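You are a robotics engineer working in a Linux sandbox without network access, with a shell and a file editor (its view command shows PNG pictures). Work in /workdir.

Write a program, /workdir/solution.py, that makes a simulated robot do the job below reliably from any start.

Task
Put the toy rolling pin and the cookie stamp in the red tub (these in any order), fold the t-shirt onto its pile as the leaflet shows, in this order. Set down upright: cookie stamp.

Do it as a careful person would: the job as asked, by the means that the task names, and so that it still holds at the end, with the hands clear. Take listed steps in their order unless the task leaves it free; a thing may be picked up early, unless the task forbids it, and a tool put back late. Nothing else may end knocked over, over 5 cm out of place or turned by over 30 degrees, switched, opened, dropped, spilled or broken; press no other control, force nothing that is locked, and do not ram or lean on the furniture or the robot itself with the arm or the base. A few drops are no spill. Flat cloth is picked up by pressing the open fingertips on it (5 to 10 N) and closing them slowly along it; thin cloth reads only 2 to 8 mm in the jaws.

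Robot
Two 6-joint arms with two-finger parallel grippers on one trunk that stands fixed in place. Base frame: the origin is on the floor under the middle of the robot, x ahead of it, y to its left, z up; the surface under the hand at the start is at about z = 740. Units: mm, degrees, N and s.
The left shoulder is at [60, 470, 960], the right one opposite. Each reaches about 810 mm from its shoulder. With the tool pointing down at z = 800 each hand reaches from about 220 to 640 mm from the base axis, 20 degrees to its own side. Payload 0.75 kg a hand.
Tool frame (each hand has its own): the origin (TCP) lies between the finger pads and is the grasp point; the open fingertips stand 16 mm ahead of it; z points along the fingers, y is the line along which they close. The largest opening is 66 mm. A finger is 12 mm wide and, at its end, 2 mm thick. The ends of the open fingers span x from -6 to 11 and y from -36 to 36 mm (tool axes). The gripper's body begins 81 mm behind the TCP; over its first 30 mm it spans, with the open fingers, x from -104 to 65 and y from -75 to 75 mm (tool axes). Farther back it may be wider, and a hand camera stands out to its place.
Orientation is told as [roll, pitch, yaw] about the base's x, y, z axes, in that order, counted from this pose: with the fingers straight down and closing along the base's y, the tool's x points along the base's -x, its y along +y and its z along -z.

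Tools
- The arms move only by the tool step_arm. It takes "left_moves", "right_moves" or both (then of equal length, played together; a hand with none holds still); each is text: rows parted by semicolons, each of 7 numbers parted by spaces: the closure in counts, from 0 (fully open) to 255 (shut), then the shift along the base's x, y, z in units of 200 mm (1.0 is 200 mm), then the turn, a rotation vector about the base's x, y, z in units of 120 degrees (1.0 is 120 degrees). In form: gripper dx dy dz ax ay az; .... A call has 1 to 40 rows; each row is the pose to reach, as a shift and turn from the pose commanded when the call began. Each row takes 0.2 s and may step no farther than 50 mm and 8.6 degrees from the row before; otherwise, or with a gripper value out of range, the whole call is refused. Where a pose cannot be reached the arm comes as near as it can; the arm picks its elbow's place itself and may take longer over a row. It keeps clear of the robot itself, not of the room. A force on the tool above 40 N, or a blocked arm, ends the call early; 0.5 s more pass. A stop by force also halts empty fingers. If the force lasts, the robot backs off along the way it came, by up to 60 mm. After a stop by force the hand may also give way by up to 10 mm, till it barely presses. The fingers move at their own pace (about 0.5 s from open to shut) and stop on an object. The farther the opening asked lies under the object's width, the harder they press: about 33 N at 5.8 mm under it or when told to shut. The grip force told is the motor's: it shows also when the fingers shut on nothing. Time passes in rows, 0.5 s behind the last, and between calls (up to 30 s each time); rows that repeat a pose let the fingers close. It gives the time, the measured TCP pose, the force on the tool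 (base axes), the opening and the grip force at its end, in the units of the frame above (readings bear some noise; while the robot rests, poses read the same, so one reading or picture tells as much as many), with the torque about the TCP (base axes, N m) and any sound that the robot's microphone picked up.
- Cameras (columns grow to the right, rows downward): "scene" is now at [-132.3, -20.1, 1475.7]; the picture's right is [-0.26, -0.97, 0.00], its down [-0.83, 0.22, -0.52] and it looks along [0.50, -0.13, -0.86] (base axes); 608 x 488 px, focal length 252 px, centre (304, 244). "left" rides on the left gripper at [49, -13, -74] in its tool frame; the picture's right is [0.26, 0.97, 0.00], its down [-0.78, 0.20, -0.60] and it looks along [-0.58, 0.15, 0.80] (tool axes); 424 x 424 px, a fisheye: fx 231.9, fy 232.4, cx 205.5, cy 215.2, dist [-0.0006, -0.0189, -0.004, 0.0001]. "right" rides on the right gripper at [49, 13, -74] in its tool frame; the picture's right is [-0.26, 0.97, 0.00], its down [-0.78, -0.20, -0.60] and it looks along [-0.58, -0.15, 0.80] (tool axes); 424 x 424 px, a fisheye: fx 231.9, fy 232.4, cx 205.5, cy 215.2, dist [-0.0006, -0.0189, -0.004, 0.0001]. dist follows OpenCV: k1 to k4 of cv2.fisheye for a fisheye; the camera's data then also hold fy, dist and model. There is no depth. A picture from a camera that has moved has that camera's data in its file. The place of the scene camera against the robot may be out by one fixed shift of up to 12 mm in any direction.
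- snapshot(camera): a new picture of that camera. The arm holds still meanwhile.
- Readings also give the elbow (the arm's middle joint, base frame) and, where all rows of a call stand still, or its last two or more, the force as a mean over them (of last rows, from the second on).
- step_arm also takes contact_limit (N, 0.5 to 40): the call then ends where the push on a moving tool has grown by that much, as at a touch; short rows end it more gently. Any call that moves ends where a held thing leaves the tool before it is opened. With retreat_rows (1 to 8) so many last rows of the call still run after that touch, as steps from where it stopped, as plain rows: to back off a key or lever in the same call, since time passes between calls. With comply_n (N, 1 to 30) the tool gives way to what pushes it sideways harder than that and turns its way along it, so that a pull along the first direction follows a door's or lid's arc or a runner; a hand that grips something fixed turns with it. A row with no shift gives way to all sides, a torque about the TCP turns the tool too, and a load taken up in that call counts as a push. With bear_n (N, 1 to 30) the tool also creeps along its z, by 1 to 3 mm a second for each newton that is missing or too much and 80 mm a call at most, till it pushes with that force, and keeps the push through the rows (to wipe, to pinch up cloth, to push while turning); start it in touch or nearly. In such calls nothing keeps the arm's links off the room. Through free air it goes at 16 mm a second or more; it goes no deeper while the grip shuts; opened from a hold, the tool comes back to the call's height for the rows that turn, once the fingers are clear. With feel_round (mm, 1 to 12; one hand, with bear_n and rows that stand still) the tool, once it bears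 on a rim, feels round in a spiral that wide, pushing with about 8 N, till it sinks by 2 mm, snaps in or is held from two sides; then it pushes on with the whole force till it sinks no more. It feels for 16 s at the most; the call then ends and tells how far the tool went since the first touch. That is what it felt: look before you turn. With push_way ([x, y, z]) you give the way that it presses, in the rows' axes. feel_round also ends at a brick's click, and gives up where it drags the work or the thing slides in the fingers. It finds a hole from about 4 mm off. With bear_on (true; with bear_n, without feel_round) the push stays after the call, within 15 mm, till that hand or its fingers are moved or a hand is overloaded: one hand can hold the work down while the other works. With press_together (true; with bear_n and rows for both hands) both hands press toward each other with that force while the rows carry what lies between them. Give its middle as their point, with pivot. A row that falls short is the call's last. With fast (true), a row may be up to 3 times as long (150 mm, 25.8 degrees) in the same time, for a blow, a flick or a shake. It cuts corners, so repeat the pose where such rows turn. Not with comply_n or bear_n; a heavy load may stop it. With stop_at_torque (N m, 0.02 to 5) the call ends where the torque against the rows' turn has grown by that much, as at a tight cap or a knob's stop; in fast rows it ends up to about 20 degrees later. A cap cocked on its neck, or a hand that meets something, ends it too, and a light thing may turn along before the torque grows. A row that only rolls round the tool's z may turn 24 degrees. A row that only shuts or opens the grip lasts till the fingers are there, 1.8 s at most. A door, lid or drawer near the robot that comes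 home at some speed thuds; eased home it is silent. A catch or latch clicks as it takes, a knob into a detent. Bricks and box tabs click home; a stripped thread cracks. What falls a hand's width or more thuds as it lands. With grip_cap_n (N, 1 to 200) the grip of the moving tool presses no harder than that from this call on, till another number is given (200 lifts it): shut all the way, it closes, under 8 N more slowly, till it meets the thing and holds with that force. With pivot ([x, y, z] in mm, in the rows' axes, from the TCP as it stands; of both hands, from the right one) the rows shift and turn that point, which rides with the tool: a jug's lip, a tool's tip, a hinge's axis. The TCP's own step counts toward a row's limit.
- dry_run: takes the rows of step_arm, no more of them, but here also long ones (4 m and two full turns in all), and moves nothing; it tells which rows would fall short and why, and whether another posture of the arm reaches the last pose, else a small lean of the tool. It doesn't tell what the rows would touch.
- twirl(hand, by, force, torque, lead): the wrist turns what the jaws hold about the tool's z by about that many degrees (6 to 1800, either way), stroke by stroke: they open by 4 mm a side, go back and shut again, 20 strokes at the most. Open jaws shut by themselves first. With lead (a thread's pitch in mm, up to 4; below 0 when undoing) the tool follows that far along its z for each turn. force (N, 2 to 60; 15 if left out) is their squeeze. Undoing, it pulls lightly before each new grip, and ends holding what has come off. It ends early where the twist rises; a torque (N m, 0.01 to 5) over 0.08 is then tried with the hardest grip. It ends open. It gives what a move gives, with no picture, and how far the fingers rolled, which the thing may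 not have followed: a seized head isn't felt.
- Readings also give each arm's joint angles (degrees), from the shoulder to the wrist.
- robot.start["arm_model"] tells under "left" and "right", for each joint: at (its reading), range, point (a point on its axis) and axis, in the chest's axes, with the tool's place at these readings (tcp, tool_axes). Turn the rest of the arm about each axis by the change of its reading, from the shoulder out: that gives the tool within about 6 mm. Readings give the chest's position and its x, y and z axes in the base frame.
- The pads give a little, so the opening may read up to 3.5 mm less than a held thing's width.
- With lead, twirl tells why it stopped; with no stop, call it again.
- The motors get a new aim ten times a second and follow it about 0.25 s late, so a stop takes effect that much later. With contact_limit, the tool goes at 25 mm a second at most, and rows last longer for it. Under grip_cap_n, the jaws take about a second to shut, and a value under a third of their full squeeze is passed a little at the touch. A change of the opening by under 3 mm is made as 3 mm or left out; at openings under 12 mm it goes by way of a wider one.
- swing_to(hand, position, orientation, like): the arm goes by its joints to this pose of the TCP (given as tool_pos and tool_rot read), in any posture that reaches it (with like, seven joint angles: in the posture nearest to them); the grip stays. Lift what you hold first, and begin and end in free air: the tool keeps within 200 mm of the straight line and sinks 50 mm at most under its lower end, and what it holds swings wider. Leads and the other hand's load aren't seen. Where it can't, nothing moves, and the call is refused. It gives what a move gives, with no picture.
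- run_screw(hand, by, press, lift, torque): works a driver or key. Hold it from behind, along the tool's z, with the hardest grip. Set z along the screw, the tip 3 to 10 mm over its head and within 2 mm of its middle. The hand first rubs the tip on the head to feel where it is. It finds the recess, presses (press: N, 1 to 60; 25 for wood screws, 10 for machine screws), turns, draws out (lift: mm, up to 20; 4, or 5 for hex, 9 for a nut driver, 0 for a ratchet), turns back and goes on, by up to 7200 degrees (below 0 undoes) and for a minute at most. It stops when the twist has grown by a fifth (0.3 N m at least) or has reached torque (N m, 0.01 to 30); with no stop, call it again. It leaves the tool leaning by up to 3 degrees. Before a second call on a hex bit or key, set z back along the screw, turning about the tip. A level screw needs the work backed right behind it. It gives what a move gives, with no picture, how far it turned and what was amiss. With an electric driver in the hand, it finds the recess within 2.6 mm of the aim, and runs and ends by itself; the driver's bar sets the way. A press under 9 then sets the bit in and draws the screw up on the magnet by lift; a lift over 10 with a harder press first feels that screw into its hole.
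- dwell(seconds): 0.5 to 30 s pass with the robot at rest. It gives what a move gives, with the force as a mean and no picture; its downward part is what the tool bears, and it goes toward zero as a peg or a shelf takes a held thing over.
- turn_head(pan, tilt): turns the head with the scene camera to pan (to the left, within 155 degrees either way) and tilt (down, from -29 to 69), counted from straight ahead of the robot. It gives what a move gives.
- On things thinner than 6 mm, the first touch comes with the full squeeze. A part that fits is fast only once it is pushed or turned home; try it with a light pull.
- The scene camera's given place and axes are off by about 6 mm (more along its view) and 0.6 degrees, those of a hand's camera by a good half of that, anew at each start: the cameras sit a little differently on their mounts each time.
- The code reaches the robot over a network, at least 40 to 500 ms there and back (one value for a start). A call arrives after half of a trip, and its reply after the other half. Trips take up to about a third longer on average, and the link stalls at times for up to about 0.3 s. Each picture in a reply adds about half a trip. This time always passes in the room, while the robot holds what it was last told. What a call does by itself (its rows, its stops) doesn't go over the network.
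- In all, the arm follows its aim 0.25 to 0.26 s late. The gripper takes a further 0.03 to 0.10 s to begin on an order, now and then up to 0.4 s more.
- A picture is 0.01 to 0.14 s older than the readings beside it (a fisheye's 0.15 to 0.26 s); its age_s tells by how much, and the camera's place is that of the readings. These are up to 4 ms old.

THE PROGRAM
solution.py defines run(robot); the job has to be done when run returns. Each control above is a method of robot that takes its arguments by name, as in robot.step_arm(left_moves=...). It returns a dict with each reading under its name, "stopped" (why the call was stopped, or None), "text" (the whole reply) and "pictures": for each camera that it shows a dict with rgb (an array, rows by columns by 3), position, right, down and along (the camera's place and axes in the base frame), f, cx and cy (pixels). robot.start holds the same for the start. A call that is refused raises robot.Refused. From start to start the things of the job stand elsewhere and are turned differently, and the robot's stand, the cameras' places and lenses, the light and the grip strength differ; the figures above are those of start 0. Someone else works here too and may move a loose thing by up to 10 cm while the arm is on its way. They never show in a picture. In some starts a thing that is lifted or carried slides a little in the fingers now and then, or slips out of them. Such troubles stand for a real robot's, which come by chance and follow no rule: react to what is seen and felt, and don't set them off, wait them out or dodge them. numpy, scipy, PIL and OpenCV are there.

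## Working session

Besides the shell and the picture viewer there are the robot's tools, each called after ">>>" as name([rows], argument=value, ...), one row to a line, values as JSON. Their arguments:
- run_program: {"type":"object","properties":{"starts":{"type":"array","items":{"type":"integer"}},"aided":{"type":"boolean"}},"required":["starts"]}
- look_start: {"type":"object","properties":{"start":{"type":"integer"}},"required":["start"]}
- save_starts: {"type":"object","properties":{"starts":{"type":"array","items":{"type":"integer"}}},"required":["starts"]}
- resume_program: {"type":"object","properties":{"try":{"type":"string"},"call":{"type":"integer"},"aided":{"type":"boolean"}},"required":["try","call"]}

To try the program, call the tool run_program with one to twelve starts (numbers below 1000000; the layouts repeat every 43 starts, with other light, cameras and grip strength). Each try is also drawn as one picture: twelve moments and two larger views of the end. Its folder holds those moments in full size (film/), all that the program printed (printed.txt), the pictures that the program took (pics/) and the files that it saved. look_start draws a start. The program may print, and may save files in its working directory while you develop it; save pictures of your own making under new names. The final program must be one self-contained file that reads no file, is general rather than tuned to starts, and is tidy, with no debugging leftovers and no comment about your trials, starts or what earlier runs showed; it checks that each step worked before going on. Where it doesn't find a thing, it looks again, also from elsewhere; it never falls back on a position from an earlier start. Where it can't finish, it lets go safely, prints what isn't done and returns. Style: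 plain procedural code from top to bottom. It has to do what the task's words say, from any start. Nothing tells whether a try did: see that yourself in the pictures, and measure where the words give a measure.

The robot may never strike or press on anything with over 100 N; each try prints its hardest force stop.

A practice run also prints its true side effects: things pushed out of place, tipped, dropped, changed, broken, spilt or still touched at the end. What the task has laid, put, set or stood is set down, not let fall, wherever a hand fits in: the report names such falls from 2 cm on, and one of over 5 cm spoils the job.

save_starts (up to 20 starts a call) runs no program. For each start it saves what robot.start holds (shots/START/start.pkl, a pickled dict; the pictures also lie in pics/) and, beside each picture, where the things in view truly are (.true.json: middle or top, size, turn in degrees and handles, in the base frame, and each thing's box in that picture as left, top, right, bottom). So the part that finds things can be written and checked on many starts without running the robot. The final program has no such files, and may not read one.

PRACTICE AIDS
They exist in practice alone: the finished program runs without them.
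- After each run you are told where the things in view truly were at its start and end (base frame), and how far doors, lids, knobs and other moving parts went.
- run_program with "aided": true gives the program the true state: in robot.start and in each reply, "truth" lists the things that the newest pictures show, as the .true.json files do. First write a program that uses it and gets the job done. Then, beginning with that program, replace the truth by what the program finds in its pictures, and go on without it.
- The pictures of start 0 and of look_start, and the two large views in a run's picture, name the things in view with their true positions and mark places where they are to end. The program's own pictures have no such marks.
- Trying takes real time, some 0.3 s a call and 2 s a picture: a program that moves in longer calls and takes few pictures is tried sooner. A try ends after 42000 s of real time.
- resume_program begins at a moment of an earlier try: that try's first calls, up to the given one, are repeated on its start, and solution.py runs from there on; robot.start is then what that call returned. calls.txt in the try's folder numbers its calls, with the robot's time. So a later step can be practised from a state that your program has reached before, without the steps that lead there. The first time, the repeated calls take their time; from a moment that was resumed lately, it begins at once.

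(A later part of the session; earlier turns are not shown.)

```bash
cd /workdir && ls && cat mk.sh && wc -l src/* && ls q/ 2>/dev/null; cat src/a_base*
```

```text
__pycache__
avg.py
avg2.py
cal.py
cal2.py
d_shirt_L.py.bak
default_job.txt
dev.py
e1.py
e10.py
e11.py
e2.py
e3.py
e4.py
e5.py
e6.py
e7.py
e8.py
e9.py
ed.py
fake.py
fk.py
g.sh
h.sh
jm.py
jm2.py
jm3.py
jm4.py
job.py
job_push.txt
job_tub.txt
k1.txt
lg.sh
lib.py
lib_old.py
mk.sh
mt.py
multi.py
pics
pl.sh
pp.py
pp.sh
pv.py
q
r.sh
reg.py
reg2.py
reg3.py
reg4.py
runs
sheet.py
shots
solution.py
src
src_027
src_043
src_046
src_049
src_066
st.py
stage.py
start0
strips.py
t1.py
t2.py
t3.py
t4.py
t5.py
t6.py
t_held.py
t_in.py
tab.py
tiles.py
v
views.py
#!/bin/bash
cd /workdir
cat src/[a-e]_*.py > solution.py
[ "$1" = final ] || cat src/z_dev.py >> solution.py
python3 -m py_compile solution.py
  274 src/a_base.py
  153 src/b_vision.py
   66 src/c_calib.py
  175 src/c_toys.py
  385 src/d_shirt.py
   46 src/e_run.py
  134 src/z_dev.py
 1233 total
"""Put the rolling pin and the cookie stamp in the red tub, then fold the t-shirt onto its pile.

Lengths are in mm, angles in degrees, forces in N, all in the robot's base frame.
"""
from types import SimpleNamespace

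import cv2
import numpy as np
from scipy.optimize import least_squares
from scipy.spatial.transform import Rotation
from scipy.stats import theilslopes

HANDS = ("left", "right")
SHOULDER = {"left": np.array([60.0, 470, 960]), "right": np.array([60.0, -470, 960])}
PARKED = {"left": (300, 440, 980), "right": (300, -620, 980)}
UPPER_ARM, FOREARM, WRIST_TO_TCP, TCP_TO_TIPS = 306, 300, 200, 16
FINGERS_DOWN = np.diag([-1.0, 1, -1])
UP = np.array([0, 0, 1.0])
OPEN = 66

TABLE = 740
CLOTH = TABLE + 2
PILE_TOP = TABLE + 41
PACKET_TOP = PILE_TOP + 14
TUB_FLOOR = TABLE + 4
TUB_RIM = TABLE + 45

state = SimpleNamespace()


class Trouble(Exception):
    """A step did not work and cannot be put right."""


# ---------------------------------------------------------------- geometry

def unit(angle):
    return np.array([np.cos(np.radians(angle)), np.sin(np.radians(angle)), 0])


def heading(vector):
    return np.degrees(np.arctan2(vector[1], vector[0]))


def span(vector):
    """Length of the level part of a vector."""
    return np.hypot(vector[0], vector[1])


def wrap(angle, period=360):
    return (angle + period / 2) % period - period / 2


def at(point, z):
    return np.array([point[0], point[1], z], float)


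def turn(rotation_vector):
    return Rotation.from_rotvec(rotation_vector, degrees=True).as_matrix()


def turn_between(first, second):
    return Rotation.from_matrix(second @ first.T).as_rotvec(degrees=True)


def bearing(hand, point):
    return heading(point[:3] - SHOULDER[hand])


def reach(hand, point):
    return span(point[:3] - SHOULDER[hand])


# ---------------------------------------------------------------- arms
# A pose is [x, y, z, yaw, lean x, lean y, opening]: where the fingertips are, how the hand is
# turned about the vertical, which way and how far the fingers point out of it, and the jaws' gap.

def way(point=None, yaw=None, lean=None, opening=None):
    """A waypoint; what is left out stays as it was."""
    pose = np.full(7, np.nan)
    if point is not None:
        pose[:3] = point
    if yaw is not None:
        pose[3] = yaw
    if lean is not None:
        pose[4:6] = np.broadcast_to(lean, 3)[:2]
    if opening is not None:
        pose[6] = opening
    return pose


def tool_frame(pose):
    axes = turn([pose[5], -pose[4], 0]) @ turn(pose[3] * UP) @ FINGERS_DOWN
    return pose[:3] - TCP_TO_TIPS * axes[:, 2], axes


def read_frame(hand):
    axes = Rotation.from_euler("xyz", state.reply[hand + "_tool_rot"], degrees=True).as_matrix() @ FINGERS_DOWN
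    return np.array(state.reply[hand + "_tool_pos"], float), axes


def read_pose(hand):
    """The hand's true pose, by its reading and its joints' known errors."""
    tcp, axes = read_frame(hand)
    rotation, shift = bend(hand, tcp, axes, state.errors[hand])
    tcp, axes = rotation @ tcp + shift, rotation @ axes
    fingers = axes[:, 2]
    lean = np.degrees(np.arccos(np.clip(-fingers[2], -1, 1))) * unit(heading(fingers))
    level = turn([lean[1], -lean[0], 0]).T @ axes @ FINGERS_DOWN
    tips = tcp + TCP_TO_TIPS * fingers
    outward = bearing(hand, tips)
    return way(tips, outward + wrap(heading(level[:, 0]) - outward), lean, gap(hand))


def gap(hand):
    return state.reply[hand + "_gripper_width"]


def here(hand):
    """Where the fingertips were last sent."""
    return state.pose[hand][:3].copy()


def slack(hand, pose):
    """How far inside its reach the wrist is at this pose."""
    tilt = np.radians(span(pose[4:6]))
    fingers = np.sin(tilt) * unit(heading(pose[4:6])) - np.cos(tilt) * UP
    wrist = pose[:3] - (WRIST_TO_TCP + TCP_TO_TIPS) * fingers - SHOULDER[hand]
    stretched = 593 - np.linalg.norm(wrist)
    lowered = 298 - np.hypot(max(span(wrist) - 301, 0), wrist[2] - 54)
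    return min(stretched, lowered) if wrist[2] < 92 else stretched


def lean_to_reach(hand, pose):
    """The further outward lean that brings a pose within reach, or nearest to it."""
    outward = unit(bearing(hand, pose))[:2]
    limit = np.clip(55 + 0.4 * (pose[2] - TABLE - 20), 55, 84)
    best, most = 0, -np.inf
    for extra in range(88):
        leaning = pose.copy()
        leaning[4:6] += extra * outward
        if most >= 0 or span(leaning[4:6]) > limit:
            break
        room = slack(hand, leaning)
        if room > most:
            best, most = extra, room
    return best


def arm_angles(hand, tcp, axes):
    """Swing, upper arm elevation and elbow bend at this tool frame, and the wrist's level reach."""
    wrist = tcp - WRIST_TO_TCP * axes[:, 2] - SHOULDER[hand]
    out, length = span(wrist), min(np.linalg.norm(wrist), UPPER_ARM + FOREARM - 0.1)
    upper = np.arctan2(wrist[2], out) + np.arccos((UPPER_ARM**2 + length**2 - FOREARM**2) / (2 * UPPER_ARM * length))
    fore = np.arctan2(wrist[2] - UPPER_ARM * np.sin(upper), out - UPPER_ARM * np.cos(upper))
    return np.array([heading(wrist), np.degrees(upper), np.degrees(upper - fore)]), out


def bend(hand, tcp, axes, angles):
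    """The rotation and shift that small turns of the six joints give to all that rides on the hand."""
    (swing, upper, _), _ = arm_angles(hand, tcp, axes)
    shoulder, wrist, hinge = SHOULDER[hand], tcp - WRIST_TO_TCP * axes[:, 2], unit(swing - 90)
    elbow = shoulder + UPPER_ARM * (np.cos(np.radians(upper)) * unit(swing) + np.sin(np.radians(upper)) * UP)
    joints = ((UP, shoulder), (hinge, shoulder), (-hinge, elbow),
              (wrist - elbow, wrist), (np.cross(wrist - elbow, axes[:, 2]), wrist), (axes[:, 2], wrist))
    rotation, shift = np.eye(3), np.zeros(3)
    for (axis, pivot), angle in zip(joints, angles):
        step = turn(angle * axis / np.linalg.norm(axis))
        rotation, shift = rotation @ step, shift + rotation @ (pivot - step @ pivot)
    return rotation, shift


def aim(hand, pose, drag):
    """The tool frame to ask for so that the soft joints truly settle at this pose.

    drag tells for each big joint, from -1 to 1, which way it last moved against its friction.
    """
    tcp, axes = tool_frame(pose)
    load = arm_angles(hand, tcp, axes)[1] / 500
    lead = np.array([0, 1.5 * load, -0.35]) + drag * np.array([0.15, 0.55 + 0.65 * load, 0.45])
    rotation, shift = bend(hand, tcp, axes, np.r_[lead, 0, 0, 0] - state.errors[hand])
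    return rotation @ tcp + shift, rotation @ axes


def resync(hand):
    """Take the hand's reading as its pose, as after a stop."""
    state.pose[hand][:6] = read_pose(hand)[:6]
    state.sent[hand] = aim(hand, state.pose[hand], state.drag[hand] / 2)


def row_text(frames):
    """step_arm rows that lead from the first (tcp, axes, opening) through the others."""
    start, start_axes, _ = frames[0]
    rows = []
    for tcp, axes, opening in frames[1:]:
        numbers = np.r_[(tcp - start) / 200, turn_between(start_axes, axes) / 120]
        rows.append(" ".join([str(round(255 * (1 - opening / OPEN)))] + [f"{n:.5f}" for n in numbers]))
    return ";".join(rows)


def play(poses, touching, pressing):
    """Send one list of poses a hand, in step; false if the arms were stopped on the way."""
    frames = {hand: [(*state.sent[hand], 0)] for hand in poses}
    for together in zip(*poses.values()):
        steps = {}
        for hand, pose in zip(poses, together):
            if not pressing:
                moved = arm_angles(hand, *tool_frame(pose))[0] - arm_angles(hand, *tool_frame(state.pose[hand]))[0]
                state.drag[hand] = np.clip(state.drag[hand] + moved / 0.3, -1, 1)
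            state.pose[hand] = pose.copy()
            tcp, axes = aim(hand, pose, state.drag[hand])
            steps[hand] = tcp - frames[hand][-1][0], turn_between(frames[hand][-1][1], axes)
        parts = 1 + int(max(max(np.linalg.norm(d) / 49.5, np.linalg.norm(r) / 8.5) for d, r in steps.values()))
        for hand, (shift, rotation) in steps.items():
            for _ in range(parts):
                tcp, axes, _ = frames[hand][-1]
                frames[hand].append((tcp + shift / parts, turn(rotation / parts) @ axes, state.pose[hand][6]))
    for first in range(0, len(next(iter(frames.values()))) - 1, 40):
        moves = {hand + "_moves": row_text(frames[hand][first:first + 41]) for hand in poses}
        state.reply = state.robot.step_arm(**moves)
        if state.reply["stopped"] or "out of reach" in state.reply["text"]:
            for hand in poses:
                resync(hand)
            return False
    for hand in poses:
        tcp, axes, _ = frames[hand][-1]
        state.sent[hand] = tcp + (0 if touching or pressing else read_pose(hand)[:3] - here(hand)), axes
    return True


def move(ways, step=40, touching=False, pressing=False):
    """Lead the hands through their waypoints together, leaning outward where reach calls for it.

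    In free air the error that is left is made up for in the next move; touching and pressing
    moves keep theirs, since it is what pushes.
    """
    legs, fine = len(next(iter(ways.values()))), 12
    ticks = np.arange(legs * fine + 1)
    tracks, cost = {}, np.full(legs * fine, 1e-6)
    for hand, waypoints in ways.items():
        keys = [state.pose[hand]]
        for waypoint in waypoints:
            keys.append(np.where(np.isnan(waypoint), keys[-1], waypoint))
        track = np.stack([np.interp(ticks, ticks[::fine], column) for column in np.transpose(keys)], 1)
        needed = np.array([0] + [lean_to_reach(hand, pose) for pose in track[1:]], float)
        gone = np.r_[0, np.cumsum(np.linalg.norm(np.diff(track[:, :3], axis=0), axis=1))]
        eased = np.max(needed - 0.3 * np.abs(gone[:, None] - gone), 1)
        eased = np.minimum(eased, np.minimum(0.6 * gone, needed[-1] + 0.6 * (gone[-1] - gone)))
        for pose, extra in zip(track, np.maximum(needed, eased)):
            pose[4:6] += extra * unit(bearing(hand, pose))[:2]
        frames = [tool_frame(pose) for pose in track]
        for i, ((tcp, axes), (next_tcp, next_axes)) in enumerate(zip(frames, frames[1:])):
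            cost[i] = max(cost[i], np.linalg.norm(next_tcp - tcp) / step, np.linalg.norm(turn_between(axes, next_axes)) / 8)
        tracks[hand] = track
    stops = []
    for leg in range(legs):
        spent = np.r_[0, np.cumsum(cost[leg * fine:(leg + 1) * fine])]
        rows = max(1, int(np.ceil(spent[-1] - 0.02)))
        stops += list(leg * fine + np.interp(np.arange(1, rows + 1) / rows * spent[-1], spent, ticks[:fine + 1]))
    poses = {hand: np.stack([np.interp(stops, ticks, column) for column in track.T], 1) for hand, track in tracks.items()}
    return play(poses, touching, pressing)


def go(hand, point=None, yaw=None, lean=None, opening=None, **how):
    return move({hand: [way(point, yaw, lean, opening)]}, **how)


def park(*hands):
    """Raise the hands and take them out of the head camera's view of the table."""
    away = [hand for hand in hands if np.linalg.norm(here(hand) - PARKED[hand]) > 1]
    if away:
        move({hand: [way(at(here(hand), max(here(hand)[2], TABLE + 130))), way(PARKED[hand], 0, 0)] for hand in away}, step=48)
```

```bash
cd /workdir && cat src/d_shirt* | head -420
```

```text
# ---------------------------------------------------------------- cloth

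# The hands' way as they lay the strip down: to the right, height, and what each mm of further width adds to these.
TO_AND_FRO = ((3, 362, 2, 0), (18, 300, 2, 0), (188, 140, 1, 1), (138, 115, 0.85, 0.8),
              (92, 75, 0.55, 0.5), (43, 40, 0.25, 0.2), (0, 18, 0, 0))
HEM_GRIP, SHOULDER_GRIP = (20, 74), (357, 76)
STRIP_WIDTH = 154
# The hands' way as they lay the doubled strip on the pile: along the pile from its middle, and height over it.
ONTO_PILE = ((105, 207), (100, 182), (30, 127), (-35, 67), (-80, 18))
PINCH_LEANS, CARRY_LEANS = (25, 20), (30, 29)


def trace_shirt(camera, z):
    """The outline of the largest teal patch on the table, and those of the print in it."""
    middle, half, grain = at((450, -200), z), 400, 1.5
    patch = (plan_view(camera, tealness(camera), middle, half, grain) > 0.5).astype(np.uint8)
    contours, family = cv2.findContours(patch, cv2.RETR_CCOMP, cv2.CHAIN_APPROX_NONE)
    if not contours:
        return None
    areas = [cv2.contourArea(contour) * grain**2 for contour in contours]
    largest = np.argmax(areas)
    chosen = [largest] + [i for i, parent in enumerate(family[0, :, 3]) if parent == largest and areas[i] > 300]
    outlines = [middle + grain * np.c_[contours[i][:, 0, ::-1] - half, np.zeros(len(contours[i]))] for i in chosen]
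    return SimpleNamespace(outlines=outlines, points=outlines[0], fit=areas[largest] / 25000)


def shirt_outlines(z):
    return search("t-shirt", lambda camera: trace_shirt(camera, z)).outlines


def edge(points, along, outward, start, end):
    """Middle and heading of the outline's outward side between two shares of its length."""
    length, out = points @ along, points @ outward
    share = (length - length.min()) / np.ptp(length)
    stretch = (share > start) & (share < end)
    side = stretch & (out > (out[stretch].min() + out[stretch].max()) / 2)
    slope = np.polyfit(length[side], out[side], 1)[0]
    return points[side].mean(0), heading(along + slope * outward)


def flat_shirt(camera, origin, guess, yaw, shift, twist, radius):
    """Where the spread shirt's point origin lies, and which way its collar points."""
    shape = [SHIRT[0] - at(origin, 0)]
    found = match(camera, tealness(camera), shape, at(guess, CLOTH + 1), yaw, shift, twist, radius)
    found.place = at(found.place, CLOTH)
    found.outlines = [found.place + shape[0] @ turn(found.yaw * UP).T]
    found.point = lambda u, v: found.place + (u - origin[0]) * unit(found.yaw) + (v - origin[1]) * unit(found.yaw + 90)
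    return found


def find_flat_shirt():
    return search("t-shirt", lambda camera: flat_shirt(camera, (200, 0), at((500, -150), 0), 0, 250, 45, 300))


def outward_side(hand, point, yaw):
    """Of the two level directions square to the jaws' travel, the one away from the shoulder."""
    outward = bearing(hand, point)
    return unit(outward + wrap(yaw - outward, 180))


def grip_pose(hand, point, yaw, opening, most_lean, least_lean=0):
    """A pose with both fingertips flat on the cloth, turned from yaw only as far as reach needs."""
    to_outward = wrap(bearing(hand, point) - yaw, 180)
    for share in np.linspace(0, 1, 21):
        angle = yaw + share * to_outward
        for lean in range(least_lean, (most_lean if share < 1 else 44) + 1):
            pose = way(at(point, TABLE - 10), angle, lean * outward_side(hand, point, angle), opening)
            if slack(hand, pose) >= 0:
                break
        if slack(hand, pose) >= 0:
            break
    pose[2] = point[2] + 8 * np.sin(np.radians(lean))
    return pose


def hover(grips, outlines):
    """Bring the fingers just over their places and shift these to where the cloth is seen from there.

    Gives that shift, or None if the cloth is not there.
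    """
    move({hand: [pose + np.r_[height * UP, 0, 0, 0, 0] for height in (80, 28 + span(pose[4:6]))]
          for hand, pose in grips.items()}, step=45)
    shifts, weights = [], []
    for hand, pose in grips.items():
        camera, point = look(hand), at(pose, max(outlines[0][0, 2], CLOTH + 3))
        shape = [(outline - point) * (1, 1, 0) for outline in outlines]
        shape[0] = np.vstack([shape[0], shape[0] + (CLOTH + 3 - point[2]) * UP]) if point[2] > CLOTH + 5 else shape[0]
        seen = match(camera, tealness(camera), shape, point, 0, 30, 8, 95 if len(shape) == 1 else 135, blur=5)
        shifts.append(seen.place - point)
        weights.append(max(seen.fit - 0.5, 0))
    if not any(weights):
        return None
    shift = np.average(shifts, 0, weights)
    for pose in grips.values():
        pose[:3] += shift
    return shift


def press(grips, force):
    """Lower the fingers onto the cloth; gives the points to aim at so that they press with that force."""
    move({hand: [way(pose[:3] + 14 * UP), way(pose[:3] - 5 * UP)] for hand, pose in grips.items()}, step=10, touching=True)
    return {hand: here(hand) - UP * np.clip((force - state.reply[hand + "_wrist_force"][2]) / 0.7, -3, 12) for hand in grips}


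def pinch(grips, nudges, thickness=2.7, force=9):
    """Pinch the cloth through all its plies; a hand that catches too few tries again, shifted by its nudge."""
    empty = dict(grips)
    for attempt, enough in enumerate((thickness, 0.9 * thickness, 1.4)):
        low = press(empty, force + 2 * attempt)
        closing = ((0, 1), (1.2, 0.75), (0, 0.5), (1.2, 0.25), (0, 0), (-1.2, 0), (-2.4, 0), (-3.6, 0))
        if not move({hand: [way(low[hand] - deeper * UP, opening=share * pose[6]) for deeper, share in closing]
                     for hand, pose in empty.items()}, step=12, pressing=True):
            move({hand: [way(opening=0), way(), way()] for hand in empty}, pressing=True)
        empty = {hand: pose for hand, pose in empty.items() if gap(hand) < enough}
        if not empty:
            return
        for hand, pose in empty.items():
            pose += np.r_[nudges[hand], 0, 0, 0, 4]
        move({hand: [way(opening=pose[6]), way(), way(at(here(hand), pose[2] + 20)), way(pose[:3] + 20 * UP)]
              for hand, pose in empty.items()}, step=20)
    raise Trouble("the t-shirt could not be pinched")


def carry(ways, step):
    move(ways, step)
    if state.reply["stopped"] or min(gap(hand) for hand in ways) < 1:
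        raise Trouble("the t-shirt did not stay in the fingers")


def let_go(away, opening=26):
    """Open the jaws and draw the fingers out of the cloth, each hand toward its own side."""
    ways = {}
    for hand, side in away.items():
        point = here(hand)
        inward = np.clip(0.15 * (reach(hand, point) - 400), -20, 40) * unit(bearing(hand, point) + 180)
        ways[hand] = [way(opening=opening), way(point + 0.5 * UP), way(point + 12 * side + 12 * UP),
                      way(point + 20 * side + 48 * UP), way(point + 20 * side + inward + 115 * UP)]
    move(ways, step=25, touching=True)


def take_hem(shirt):
    """Pinch the hem at the left fold line, first sliding the shirt nearer where the left hand could not hold it well.

    Gives the shirt as it then lies, and the hand's pose.
    """
    slid = False
    for _ in range(4):
        fold = shirt.point(*HEM_GRIP)
        shift = np.array([-np.clip(fold[0] - 290, 0, 31), -68 - fold[1], 0])
        if slid or shift[1] < 15:
            grips = {"left": grip_pose("left", fold, shirt.yaw, 40, 25)}
            if hover(grips, shirt.outlines) is not None:
                pinch(grips, {"left": 6 * unit(shirt.yaw)})
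                return shirt, grips["left"]
        else:
            spot = shirt.point(36, 122)
            grips = {"left": grip_pose("left", spot, bearing("left", spot), 40, 42)}
            slid = hover(grips, shirt.outlines) is not None
            if slid:
                low, pose = press(grips, 7)["left"], grips["left"]
                end = way(low - 4 * UP + 1.1 * shift, pose[3] - 0.12 * shift[1], 0.6 * at(pose[4:6], 0))
                move({"left": [way(low), end]}, step=14, pressing=True)
        shirt = find_flat_shirt()
    raise Trouble("the t-shirt's hem is not where it was seen")


def take_shoulder(shirt, hem):
    """Draw the shirt by its hem within the right hand's reach and pinch the shoulder at the same fold line."""
    shoulder = shirt.point(*SHOULDER_GRIP)
    pull = np.clip(1.4 * (reach("right", shoulder) - 650), 0, max(hem[0] - 280, 0)) * unit(heading(hem[:3] - shoulder))
    carry({"left": [way(at(hem, CLOTH + 14) + pull, lean=25 * unit(bearing("left", hem[:3] + pull)))]}, step=20)
    for shift in 50, 120:
        shirt = flat_shirt(look("scene"), (337, -60), shirt.point(337, -60) + pull, shirt.yaw, shift, 20, 200)
        grips = {"right": grip_pose("right", shirt.point(*SHOULDER_GRIP), shirt.yaw + 22, 40, 36)}
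        if hover(grips, shirt.outlines) is not None:
            pinch(grips, {"right": -9 * unit(shirt.yaw)})
            return grips["right"]
        park("right")
    raise Trouble("the t-shirt's shoulder is not where it was seen")


def held_widths():
    """The strip's width at each of the hands that hold its left edge, or None if it is not in view."""
    hem, line = here("left"), here("right") - here("left")
    seen = trace_shirt(look("scene"), CLOTH + 8)
    if seen is None:
        return None
    along, leftward = ((seen.points - hem) @ unit(heading(line) + angle) for angle in (0, 90))
    stations = [station for station in range(20, 280, 15) if np.any(np.abs(along - station) < 4)]
    if len(stations) < 12:
        return None
    cuts = [leftward[np.abs(along - station) < 4] for station in stations]
    slope, right = theilslopes([cut.min() for cut in cuts], stations, method="joint")[:2]
    left = np.median([cut.max() for cut in cuts[6:]])
    return left - right - slope * np.array([0, span(line)])


def laying_place(near, half, tub):
    """Middle and heading for the strip's left edge: as far to the left as the tub and the right hand's reach allow."""
    places = []
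    for yaw in range(0, -15, -2):
        slope, far = np.tan(np.radians(yaw)), near + 2 * half * unit(yaw)[0]
        by_reach = SHOULDER["right"][1] + np.sqrt(730**2 - (far - SHOULDER["right"][0]) ** 2) - slope * (far - near)
        by_tub = tub.place[1] - 104 - slope * (tub.place[0] - 105 - near)
        places.append((at((near, min(by_reach, by_tub)), CLOTH) + half * unit(yaw), yaw))
    return max(places, key=lambda place: place[0][1])


def fold_sides_in(tub):
    """Lift the shirt by one fold line and lay it down to and fro, so that both sides turn to its back."""
    shirt = find_flat_shirt()
    end_x = max(shirt.point(0, 0)[0] - 30, 310)
    shirt, left = take_hem(shirt)
    right = take_shoulder(shirt, left)
    hem, shoulder, clear = read_pose("left")[:3], right[:3], at(state.pose["left"][4:6], 0)
    start, half, first_yaw = (hem + shoulder) / 2, span(shoulder - hem) / 2 + 1, heading(shoulder - hem)
    end, last_yaw = laying_place(end_x, half, tub)

    def line(middle, yaw, out, height, left_lean):
        """Both hands' poses, each so far to the right of a line and so high over it."""
        ends = at(middle, CLOTH) + np.outer((-half, half), unit(yaw)) + np.outer(out, unit(yaw - 90)) + np.outer(height, UP)
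        centre, taut = ends.mean(0), half * (ends[1] - ends[0]) / np.linalg.norm(ends[1] - ends[0])
        turned = heading(taut) - first_yaw
        return way(centre - taut, left[3] + turned, left_lean), way(centre + taut, right[3] + turned, 0)

    lift = [line(start, first_yaw, out, height, clear) for out, height in ((0, 40), (30, 160), (40, 290))]
    wider = np.array([-1.0, 8])
    for attempt in range(4):
        lay = [line(end, last_yaw, out + more_out * wider, height + more_up * wider, 25 * unit(-70))
               for out, height, more_out, more_up in TO_AND_FRO]
        for lines in lift + lay[:1], lay[1:]:
            carry(dict(zip(HANDS, zip(*lines))), step=26)
        widths = held_widths()
        if widths is None or np.abs(widths - STRIP_WIDTH).max() < 6 + 2 * attempt:
            break
        lift, wider = lay[-2:0:-1], np.clip(wider + 0.6 * (STRIP_WIDTH - widths), -25, 45)
    let_go({hand: unit(last_yaw + 90) for hand in HANDS})


def measure_strip():
    """Axis, width and ends of the shirt with its sides folded in."""
    outlines = shirt_outlines(CLOTH + 10)
    outline = outlines[0]
    (left, left_yaw), (right, right_yaw) = (edge(outline, unit(0), unit(side), 0.2, 0.8) for side in (90, -90))
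    yaw, middle = (left_yaw + right_yaw) / 2, at((left + right) / 2, CLOTH + 2)
    along = (outline - middle) @ unit(yaw)
    return SimpleNamespace(outlines=outlines, yaw=yaw, width=(left - right) @ unit(yaw + 90),
                           near=middle + along.min() * unit(yaw), far=middle + along.max() * unit(yaw))


def across(centre, yaw, half, leans, opening=None):
    """Poses for both hands on a line across the shirt, leaning toward each other."""
    return [way(centre + half * side + 8 * np.sin(np.radians(lean)) * UP, yaw - 90, -lean * side, opening)
            for side, lean in zip((unit(yaw + 90), unit(yaw - 90)), leans)]


def laying_lines(pile, half):
    """The hands' way down onto the pile, kept within the left hand's reach, and how far that bends it."""
    lines, bent = [], 0
    for along, height in ONTO_PILE:
        centre = at(pile.place + along * unit(pile.yaw), PILE_TOP + height)
        left = centre + half * unit(pile.yaw + 90)
        short = max(reach("left", left) - min(751.5 + 0.25 * height, 785), 0)
        lines.append(across(centre - short * unit(bearing("left", left)), pile.yaw, half, CARRY_LEANS))
        bent = max(bent, short)
    return lines, bent


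def fold_onto_pile(strip, pile):
    """Lift the strip by its middle and lay it on the pile, so that the hem comes to lie under the collar.

    The fingers hold the turned-in sides near their inner edges, or these would swing out as they hang.
    """
    if laying_lines(pile, 40)[1] > 40:
        raise Trouble("the pile could not be brought within reach of both hands")
    along = unit(strip.yaw)
    middle = (strip.near + strip.far) / 2 + 5 * along
    grips = dict(zip(HANDS, across(middle, strip.yaw, max(strip.width / 2 - 42, 35), PINCH_LEANS, 44)))
    grips["left"] = grip_pose("left", at(grips["left"], CLOTH + 2), strip.yaw - 90, 44, PINCH_LEANS[0] + 1, PINCH_LEANS[0])
    shift = hover(grips, strip.outlines)
    if shift is None:
        raise Trouble("the half-folded t-shirt is not where it was seen")
    pile = SimpleNamespace(place=pile.place + shift + 3 * unit(pile.yaw + 90), yaw=pile.yaw)
    pinch(grips, {"left": 5 * unit(strip.yaw + 90), "right": 5 * unit(strip.yaw - 90)}, thickness=5, force=10)
    middle, half = (grips["left"] + grips["right"])[:3] / 2, span(grips["left"] - grips["right"]) / 2 + 5
    lift = [across(at(middle + out * along, CLOTH + height), strip.yaw, half, leans)
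            for out, height, leans in ((0, 40, PINCH_LEANS), (10, 140, CARRY_LEANS), (-15, 240, CARRY_LEANS))]
    carry(dict(zip(HANDS, zip(*lift + laying_lines(pile, half)[0]))), step=45)
    let_go({hand: -unit(pile.yaw) for hand in HANDS}, opening=30)


# ---------------------------------------------------------------- the pile
# The left hand cannot reach the pile's place, so the pile is pushed to the shirt and afterwards back.

def find_pile(guess=(420, -520), shift=260):
    pile = search("pile", lambda camera: match(camera, yellowness(camera), PILE, at(guess, PILE_TOP - 13), 0, shift, 50, 150))
    pile.yaw -= 2.5
    return pile


def feel_down(hand):
    """Lower the fingertips in small steps until they touch; gives their height."""
    for z in TABLE + 8, TABLE + 4, TABLE, TABLE - 4:
        if not go(hand, at(here(hand), z), step=12, touching=True) or state.reply[hand + "_wrist_force"][2] > 7:
            break
    return read_pose(hand)[2]


def push_pile(pile, goal, facing, most, clearance, lean):
    """Push the pile with the open fingertips at most so far along a smooth curve to the goal.

    The fingers feel for the table first and stay just over it, or they would ride up the lowest shirt.
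    facing is the way of the push, counted from the collar's. Gives the pose that the pile should then have.
    """
    normal, twist, chord = pile.yaw + facing, goal.yaw - pile.yaw, goal.place - pile.place
    off = wrap(heading(chord) - normal - twist / 2)
    skew, length = np.clip(off, -8, 8), span(chord)
    shares, pace = np.linspace(0, min(most / length, 1), 5), min(most, length) / 4
    bow = (off - skew) * np.clip(length / 50 - 1, 0, 1)
    bends = np.clip(np.diff(twist * shares + 6 * bow * shares * (1 - shares)), -0.4 * pace, 0.4 * pace)
    offset = np.clip(220 * bends.mean() / pace + 3 * skew, -28, 28)
    place, side = at(pile.place, TABLE + 8), 102 if facing == 180 else 90

    def fingers(back, height=0):
        point = place - (side + back) * unit(normal) + offset * unit(normal - 90) + height * UP
        return way(point, normal - 180 if facing == 180 else normal, lean * unit(normal), OPEN)

    for room in clearance, clearance + 12:
        move({"right": [fingers(room, height) for height in (130, 45)]}, step=48)
        felt = feel_down("right")
        if felt < TABLE + 14:
            break
    else:
        return pile
    place[2] = min(felt + 1, TABLE + 10)
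    ways = [fingers(room), fingers(0)]
    for bend in bends:
        place, normal = place + pace * unit(normal + 1.5 * skew + bend / 2), normal + bend
        ways.append(fingers(0))
    move({"right": ways + [fingers(room), fingers(room + 8, 110)]}, step=15, touching=True)
    return SimpleNamespace(place=at(place, pile.place[2]), yaw=normal - facing)


def steer_pile(pile, goal, near_enough, facing, clearance, lean, find):
    """Push the pile sideways to the goal in stages, allowing each time for how it strayed before."""
    strayed, turned = np.zeros(3), 0
    for stage in range(7):
        remaining = (goal.place[1] - pile.place[1]) * np.sign(facing)
        if remaining < near_enough:
            break
        target = SimpleNamespace(place=goal.place - strayed * (1, 0, 0), yaw=goal.yaw - turned)
        most = min(0.6 * remaining, 110) if remaining > 60 else remaining - 2
        expected = push_pile(pile, target, facing, most, clearance if stage == 0 else max(clearance, 28), lean)
        pile = find(expected)
        strayed = 0.4 * strayed + 0.5 * np.clip(pile.place - expected.place, -15, 15)
        turned = 0.4 * turned + 0.5 * np.clip(pile.yaw - expected.yaw, -7, 7)
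    return pile


def fetch_pile(pile, strip):
    """Bring the pile beside the strip, turned so that both hands reach all over it."""
    beside = strip.outlines[0][np.abs(strip.outlines[0][:, 0] - 405) < 50]
    goal = SimpleNamespace(place=at((376, beside[:, 1].min() - 112), pile.place[2]), yaw=17)
    for _ in range(3):
        pile = steer_pile(pile, goal, 10, 90, 15, 15, lambda expected: find_pile(expected.place, 100))
        if laying_lines(pile, 40)[1] < 18 or pile.place[0] < goal.place[0] + 10:
            break
        pile = find_pile(push_pile(pile, goal, 180, pile.place[0] - goal.place[0], 25, 15).place, 100)
    return pile


def return_pile(pile, home, outline):
    """Push the pile back to its place, following it by the outline of the shirt on top, or else by its own."""
    def find(expected):
        if outline is None:
            return find_pile(expected.place, 100)
        top = at(expected.place, PACKET_TOP)
        found = search("pile", lambda camera: match(camera, tealness(camera), [outline], top, expected.yaw, 90, 40, 150))
        return SimpleNamespace(place=at(found.place, home.place[2]), yaw=found.yaw)

    pile = steer_pile(pile, home, 17, -90, 38, 30, find)
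    if span(home.place - pile.place) > 40 or abs(home.yaw - pile.yaw) > 22:
        raise Trouble("the pile is not back in its place")
```

```bash
cd /workdir && cat src/b_vision.py src/c_calib.py
```

```text
# ---------------------------------------------------------------- seeing
# A shape is a list of point sets about a thing's own origin: convex solids, or a flat outline and its holes.

def lathe(*rings):
    """Convex solid about the z axis through these (radius, z) rings."""
    return np.array([radius * unit(angle) + z * UP for radius, z in rings for angle in range(0, 360, 20)])


def rounded_box(length, width, radius, z):
    corners = [np.sign(unit(angle)) * (length / 2 - radius, width / 2 - radius, 0) + radius * unit(angle)
               for angle in np.arange(7.5, 360, 15)]
    return np.array(corners) + z * UP


def mirrored(*half):
    """Flat outline that is symmetric about its x axis."""
    return [np.array([(x, y, 0) for x, y in half] + [(x, -y, 0) for x, y in half[::-1]], float)]


ONTO_SIDE = turn([0, 90, 0]).T
TUB = [np.vstack([rounded_box(210, 115, 20, 0), rounded_box(196, 101, 16, TABLE - TUB_RIM)])]
PIN = [lathe((16, -47), (16, 47)) @ ONTO_SIDE, lathe((8, -80), (8, 80)) @ ONTO_SIDE]
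STAMP = [lathe((25, -31), (25, -22), (17, -4)), lathe((8, -4), (8, 10)), lathe((8, 8), (13.5, 14), (13.5, 24), (8, 31))]
SHIRT = mirrored((0, 150), (235, 151), (219, 186), (299, 236), (311, 226), (340, 176),
                 (359, 138), (389, 63), (400, 49), (391, 32), (387, 0))
PILE = mirrored((-98, 20), (-93, 72), (-78, 87), (64, 88), (78, 74), (84, 58), (94, 50))
PILE_SIZE = np.array([199, 180])
# Cross-sections of a finger in the tool's frame, a little too large: z, least x, most x, thickness.
FINGER = ((20, -9, 13, 5), (0, -13, 17, 12), (-20, -17, 21, 22), (-40, -22, 28, 38), (-55, -28, 34, 52), (-70, -34, 38, 58))
GRIPPER_BODY = np.array([(x, y, z) for x in (-50, 66) for y in (-75, 75) for z in (-66, -220)])


def channels(camera):
    return cv2.split(cv2.GaussianBlur(camera["rgb"].astype(np.float32), (0, 0), 0.6))


def redness(camera):
    red, green, blue = channels(camera)
    return np.clip(red - 2 * green + blue, 25, 80)


def paleness(camera):
    """High on the toys' light wood."""
    red, green, blue = channels(camera)
    return np.clip(green - blue - 0.35 * np.abs(red - green) + 0.1 * green, 0, 80)


def yellowness(camera):
    red, green, blue = channels(camera)
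    return np.clip((np.minimum(red, green) - blue - 0.5 * np.abs(red - green)) / (green + 20), 0.15, 0.35)


def tealness(camera):
    """1 on the shirt, -1 on the table and about 0 on the grey robot."""
    red, green, _ = channels(camera)
    return np.clip(10 * (green - red) / (green + red + 20), -1, 1)


def pixels(camera, points):
    offset = points - camera["position"]
    x, y, depth = offset @ camera["right"], offset @ camera["down"], offset @ camera["along"]
    off_axis = np.hypot(x, y) + 1e-9
    angle = np.arctan2(off_axis, depth)
    if camera.get("model") == "fisheye":
        bent = angle * (1 + sum(k * angle ** (2 * i + 2) for i, k in enumerate(camera["dist"])))
    else:
        bent = np.tan(np.minimum(angle, 1.3))
    scale = np.where(angle < 1.3, bent, 10) / off_axis
    return camera["cx"] + camera["f"] * scale * x, camera["cy"] + camera.get("fy", camera["f"]) * scale * y


def displaced(camera, rotation, shift):
    turned = {axis: rotation @ camera[axis] for axis in ("right", "down", "along")}
    return {**camera, **turned, "position": rotation @ camera["position"] + shift}


def hide(camera, solid):
    """Leave what lies behind this convex solid out of the camera's clear view."""
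    corners = np.stack(pixels(camera, solid), 1).astype(np.int32)
    cv2.fillConvexPoly(camera["clear"], cv2.convexHull(corners), 0)


def hide_fingers(camera, hand):
    tcp, axes = tool_frame(read_pose(hand))
    for side in -1, 1:
        sections = [[(x, side * (gap(hand) / 2 + y), z) for x in (back, front) for y in (-3, thick)]
                    for z, back, front, thick in FINGER]
        for section, following in zip(sections, sections[1:]):
            hide(camera, tcp + np.array(section + following) @ axes.T)


def look(name):
    """A new picture, from its true place; the "clear" mask leaves out the hand's own fingers and the lens's dark rim."""
    camera = state.robot.snapshot(camera=name)["pictures"][name]
    clear = np.pad(np.ones_like(camera["rgb"][3:-3, 3:-3, 0], np.float32), 3)
    if name == "scene":
        return displaced({**camera, "clear": clear}, np.eye(3), state.head_error)
    clear *= cv2.erode((cv2.blur(camera["rgb"].max(2), (5, 5)) >= 14).astype(np.uint8), np.ones((15, 15)))
    camera = displaced({**camera, "clear": clear}, *bend(name, *read_frame(name), state.errors[name]))
    hide_fingers(camera, name)
    return camera


def plan_view(camera, image, centre, half, grain):
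    """The image laid onto the level plane through centre; rows run along x, columns along y."""
    offsets = np.arange(-half, half + 1) * grain
    x, y = np.meshgrid(offsets, offsets, indexing="ij")
    column, row = pixels(camera, centre + np.stack([x, y, 0 * x], -1))
    return cv2.remap(image, column.astype(np.float32), row.astype(np.float32), cv2.INTER_LINEAR)


def silhouette(camera, shape, place, yaw, half, grain):
    """The shape as this camera sees it, in the plan view through its place."""
    eye, mask = np.asarray(camera["position"]), np.zeros((2 * half + 1, 2 * half + 1), np.uint8)
    for part in shape:
        points = place + part @ turn(yaw * UP).T
        points = eye + (points - eye) * (place[2] - eye[2]) / (points[:, 2:] - eye[2])
        corners = np.round(8 * ((points - place)[:, 1::-1] / grain + half)).astype(np.int32)
        solid = np.ptp(part[:, 2]) > 1
        cv2.fillPoly(mask, [cv2.convexHull(corners) if solid else corners], int(solid or part is shape[0]), shift=3)
    return mask.astype(np.float32)


def match(camera, image, shape, place, yaw, shift, twist, radius, blur=4):
    """Find the shape's outline among the image's edges, within shift and twist of a guess.

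    Only what is in clear view within radius of the shape's origin counts. Gives the place, the
    yaw and how well the image agrees there, from -1 to 1.
    """
    coarse = np.clip(radius / 40, 2, 6)
    for grain, yaw_step in ((coarse, 2 * np.degrees(coarse / radius)), (coarse / 2.5, 0.4 * np.degrees(coarse / radius))):
        half, room = int(radius / grain), int(np.ceil(shift / grain))
        view = plan_view(camera, image, place, half + room, grain)
        clear = cv2.erode(plan_view(camera, camera["clear"], place, half + room, grain), np.ones((3, 3))) > 0.99
        edges = np.dstack(np.gradient(view)) * clear[..., None]
        disc = np.hypot(*np.mgrid[-half:half + 1, -half:half + 1]) <= half
        closeness = 1 - 0.08 * (np.hypot(*np.mgrid[-room:room + 1, -room:room + 1]) * grain / max(shift, 30)) ** 2
        turns, best = int(twist / yaw_step + 0.5), -np.inf
        for angle in yaw + yaw_step * np.arange(-turns, turns + 1):
            soft = cv2.GaussianBlur(silhouette(camera, shape, place, angle, half, grain), (0, 0), max(blur / grain, 1))
            score = cv2.matchTemplate(edges, np.dstack(np.gradient(soft)) * disc[..., None], cv2.TM_CCORR) * closeness
            if score.max() > best:
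                best, found = score.max(), (np.unravel_index(score.argmax(), score.shape), angle, soft)
        (row, column), yaw, soft = found
        place = place + grain * np.array([row - room, column - room, 0])
        shift, twist = 3 * grain, min(twist, yaw_step)
    window = np.s_[row:row + 2 * half + 1, column:column + 2 * half + 1]
    band = (np.abs(soft - 0.5) < 0.49) & disc
    seen, wanted = view[window][band & clear[window]], soft[band & clear[window]]
    fit = np.corrcoef(seen, wanted)[0, 1] if seen.size > 0.2 * band.sum() and seen.std() > 1e-4 else 0
    return SimpleNamespace(place=place, yaw=yaw, fit=fit)


# ---------------------------------------------------------------- calibration
# The joints read a few degrees off, which would leave one fingertip in the air over thin cloth.

# Where each hand looks from: along and across the shirt, height, yaw, and the size and heading of its lean.
LOOKOUTS = {"left": ((200, 170, 140, -90, 25, -90), (20, 74, 120, 0, 14, 0)),
            "right": ((240, 20, 150, 15, 18, 15), (200, -40, 140, -90, 20, 90))}
# The unknowns' usual sizes: six joints of each arm, the shirt's shift in x and y, and each picture's own shift.
LIKELY_ERRORS = np.r_[np.tile((0.6, 0.6, 0.7, 2.5, 2.5, 2.5), 2), 8, 8, np.full(12, 4.5)]


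def edge_offsets(camera, spots, normals, within):
    """How many pixels along its normal each spot lies from the shirt's edge, and whether an edge is seen there."""
    steps = np.arange(-within, within + 1)
    columns, rows = np.float32(spots.T[..., None] + normals.T[..., None] * steps)
    teal, clear = (cv2.remap(image, columns, rows, cv2.INTER_LINEAR) for image in (tealness(camera), camera["clear"]))
    fall = np.maximum(teal[:, :-2] - teal[:, 2:], 0) * (np.minimum(clear[:, :-2], clear[:, 2:]) > 0.99)
    fall *= np.abs(np.arange(fall.shape[1]) - fall.argmax(1)[:, None]) <= 2
    return fall @ steps[1:-1] / (fall.sum(1) + 1e-9), fall.sum(1) > 1.5


def fit_errors(shots, outline):
    """The joint errors and the outline's shift that lay it on the shirt's edges in all shots; None if none do."""
    ring = np.vstack([np.linspace(corner, following, int(span(following - corner) / 6), endpoint=False)
                      for corner, following in zip(outline, np.roll(outline, -1, 0))])

    def project(errors):
        joints = dict(zip(HANDS, errors[:12].reshape(2, 6)))
        cameras = [displaced(camera, *bend(hand, *frame, joints[hand])) for hand, frame, camera in shots]
        shifts = at(errors[12:14], 0) + errors[14:].reshape(-1, 3)
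        return np.array([np.stack(pixels(camera, ring + shift), 1) for camera, shift in zip(cameras, shifts)])

    errors = np.zeros(len(LIKELY_ERRORS))
    for within in 40, 32, 24, 18, 12, 8, 6, 4:
        spots = project(errors)
        along = np.roll(spots, -1, 1) - np.roll(spots, 1, 1)
        size = np.linalg.norm(along, axis=2)
        normals = along[..., ::-1] * (1, -1) / size[..., None]
        edges = [edge_offsets(shot[2], *lines, within) for shot, *lines in zip(shots, spots, normals)]
        offsets, seen = map(np.array, zip(*edges))
        weights = 1 / np.hypot(1, size[seen] / 12) / np.hypot(1, 3 * offsets[seen] / within)

        def misfit(trial):
            return weights * (((project(trial) - spots) * normals).sum(2) - offsets)[seen]

        errors = least_squares(lambda trial: np.r_[misfit(trial), 3 * trial / LIKELY_ERRORS], errors, max_nfev=4).x
    return errors if seen.sum(1).min() > 30 and np.median(np.abs(misfit(errors))) < 1 else None


def calibrate():
    """Learn the errors of the joints and of the head camera's place by looking at the spread shirt with both hands."""
    for higher in 0, 40:
        shirt, shots = find_flat_shirt(), []
        for hand, lookouts in LOOKOUTS.items():
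            for along, across, height, yaw, lean, toward in lookouts:
                point = at(shirt.point(along, across), TABLE + height + higher)
                move({hand: [way(point + 25 * UP, yaw, lean * unit(toward)), way(point)]}, step=48)
                shots.append((hand, read_frame(hand), look(hand)))
            park(hand)
        errors = fit_errors(shots, shirt.outlines[0])
        if errors is not None:
            state.errors, state.head_error = dict(zip(HANDS, errors[:12].reshape(2, 6))), at(errors[12:14], 0)
            for hand in HANDS:
                state.pose[hand][:6] = read_pose(hand)[:6]
            return
```

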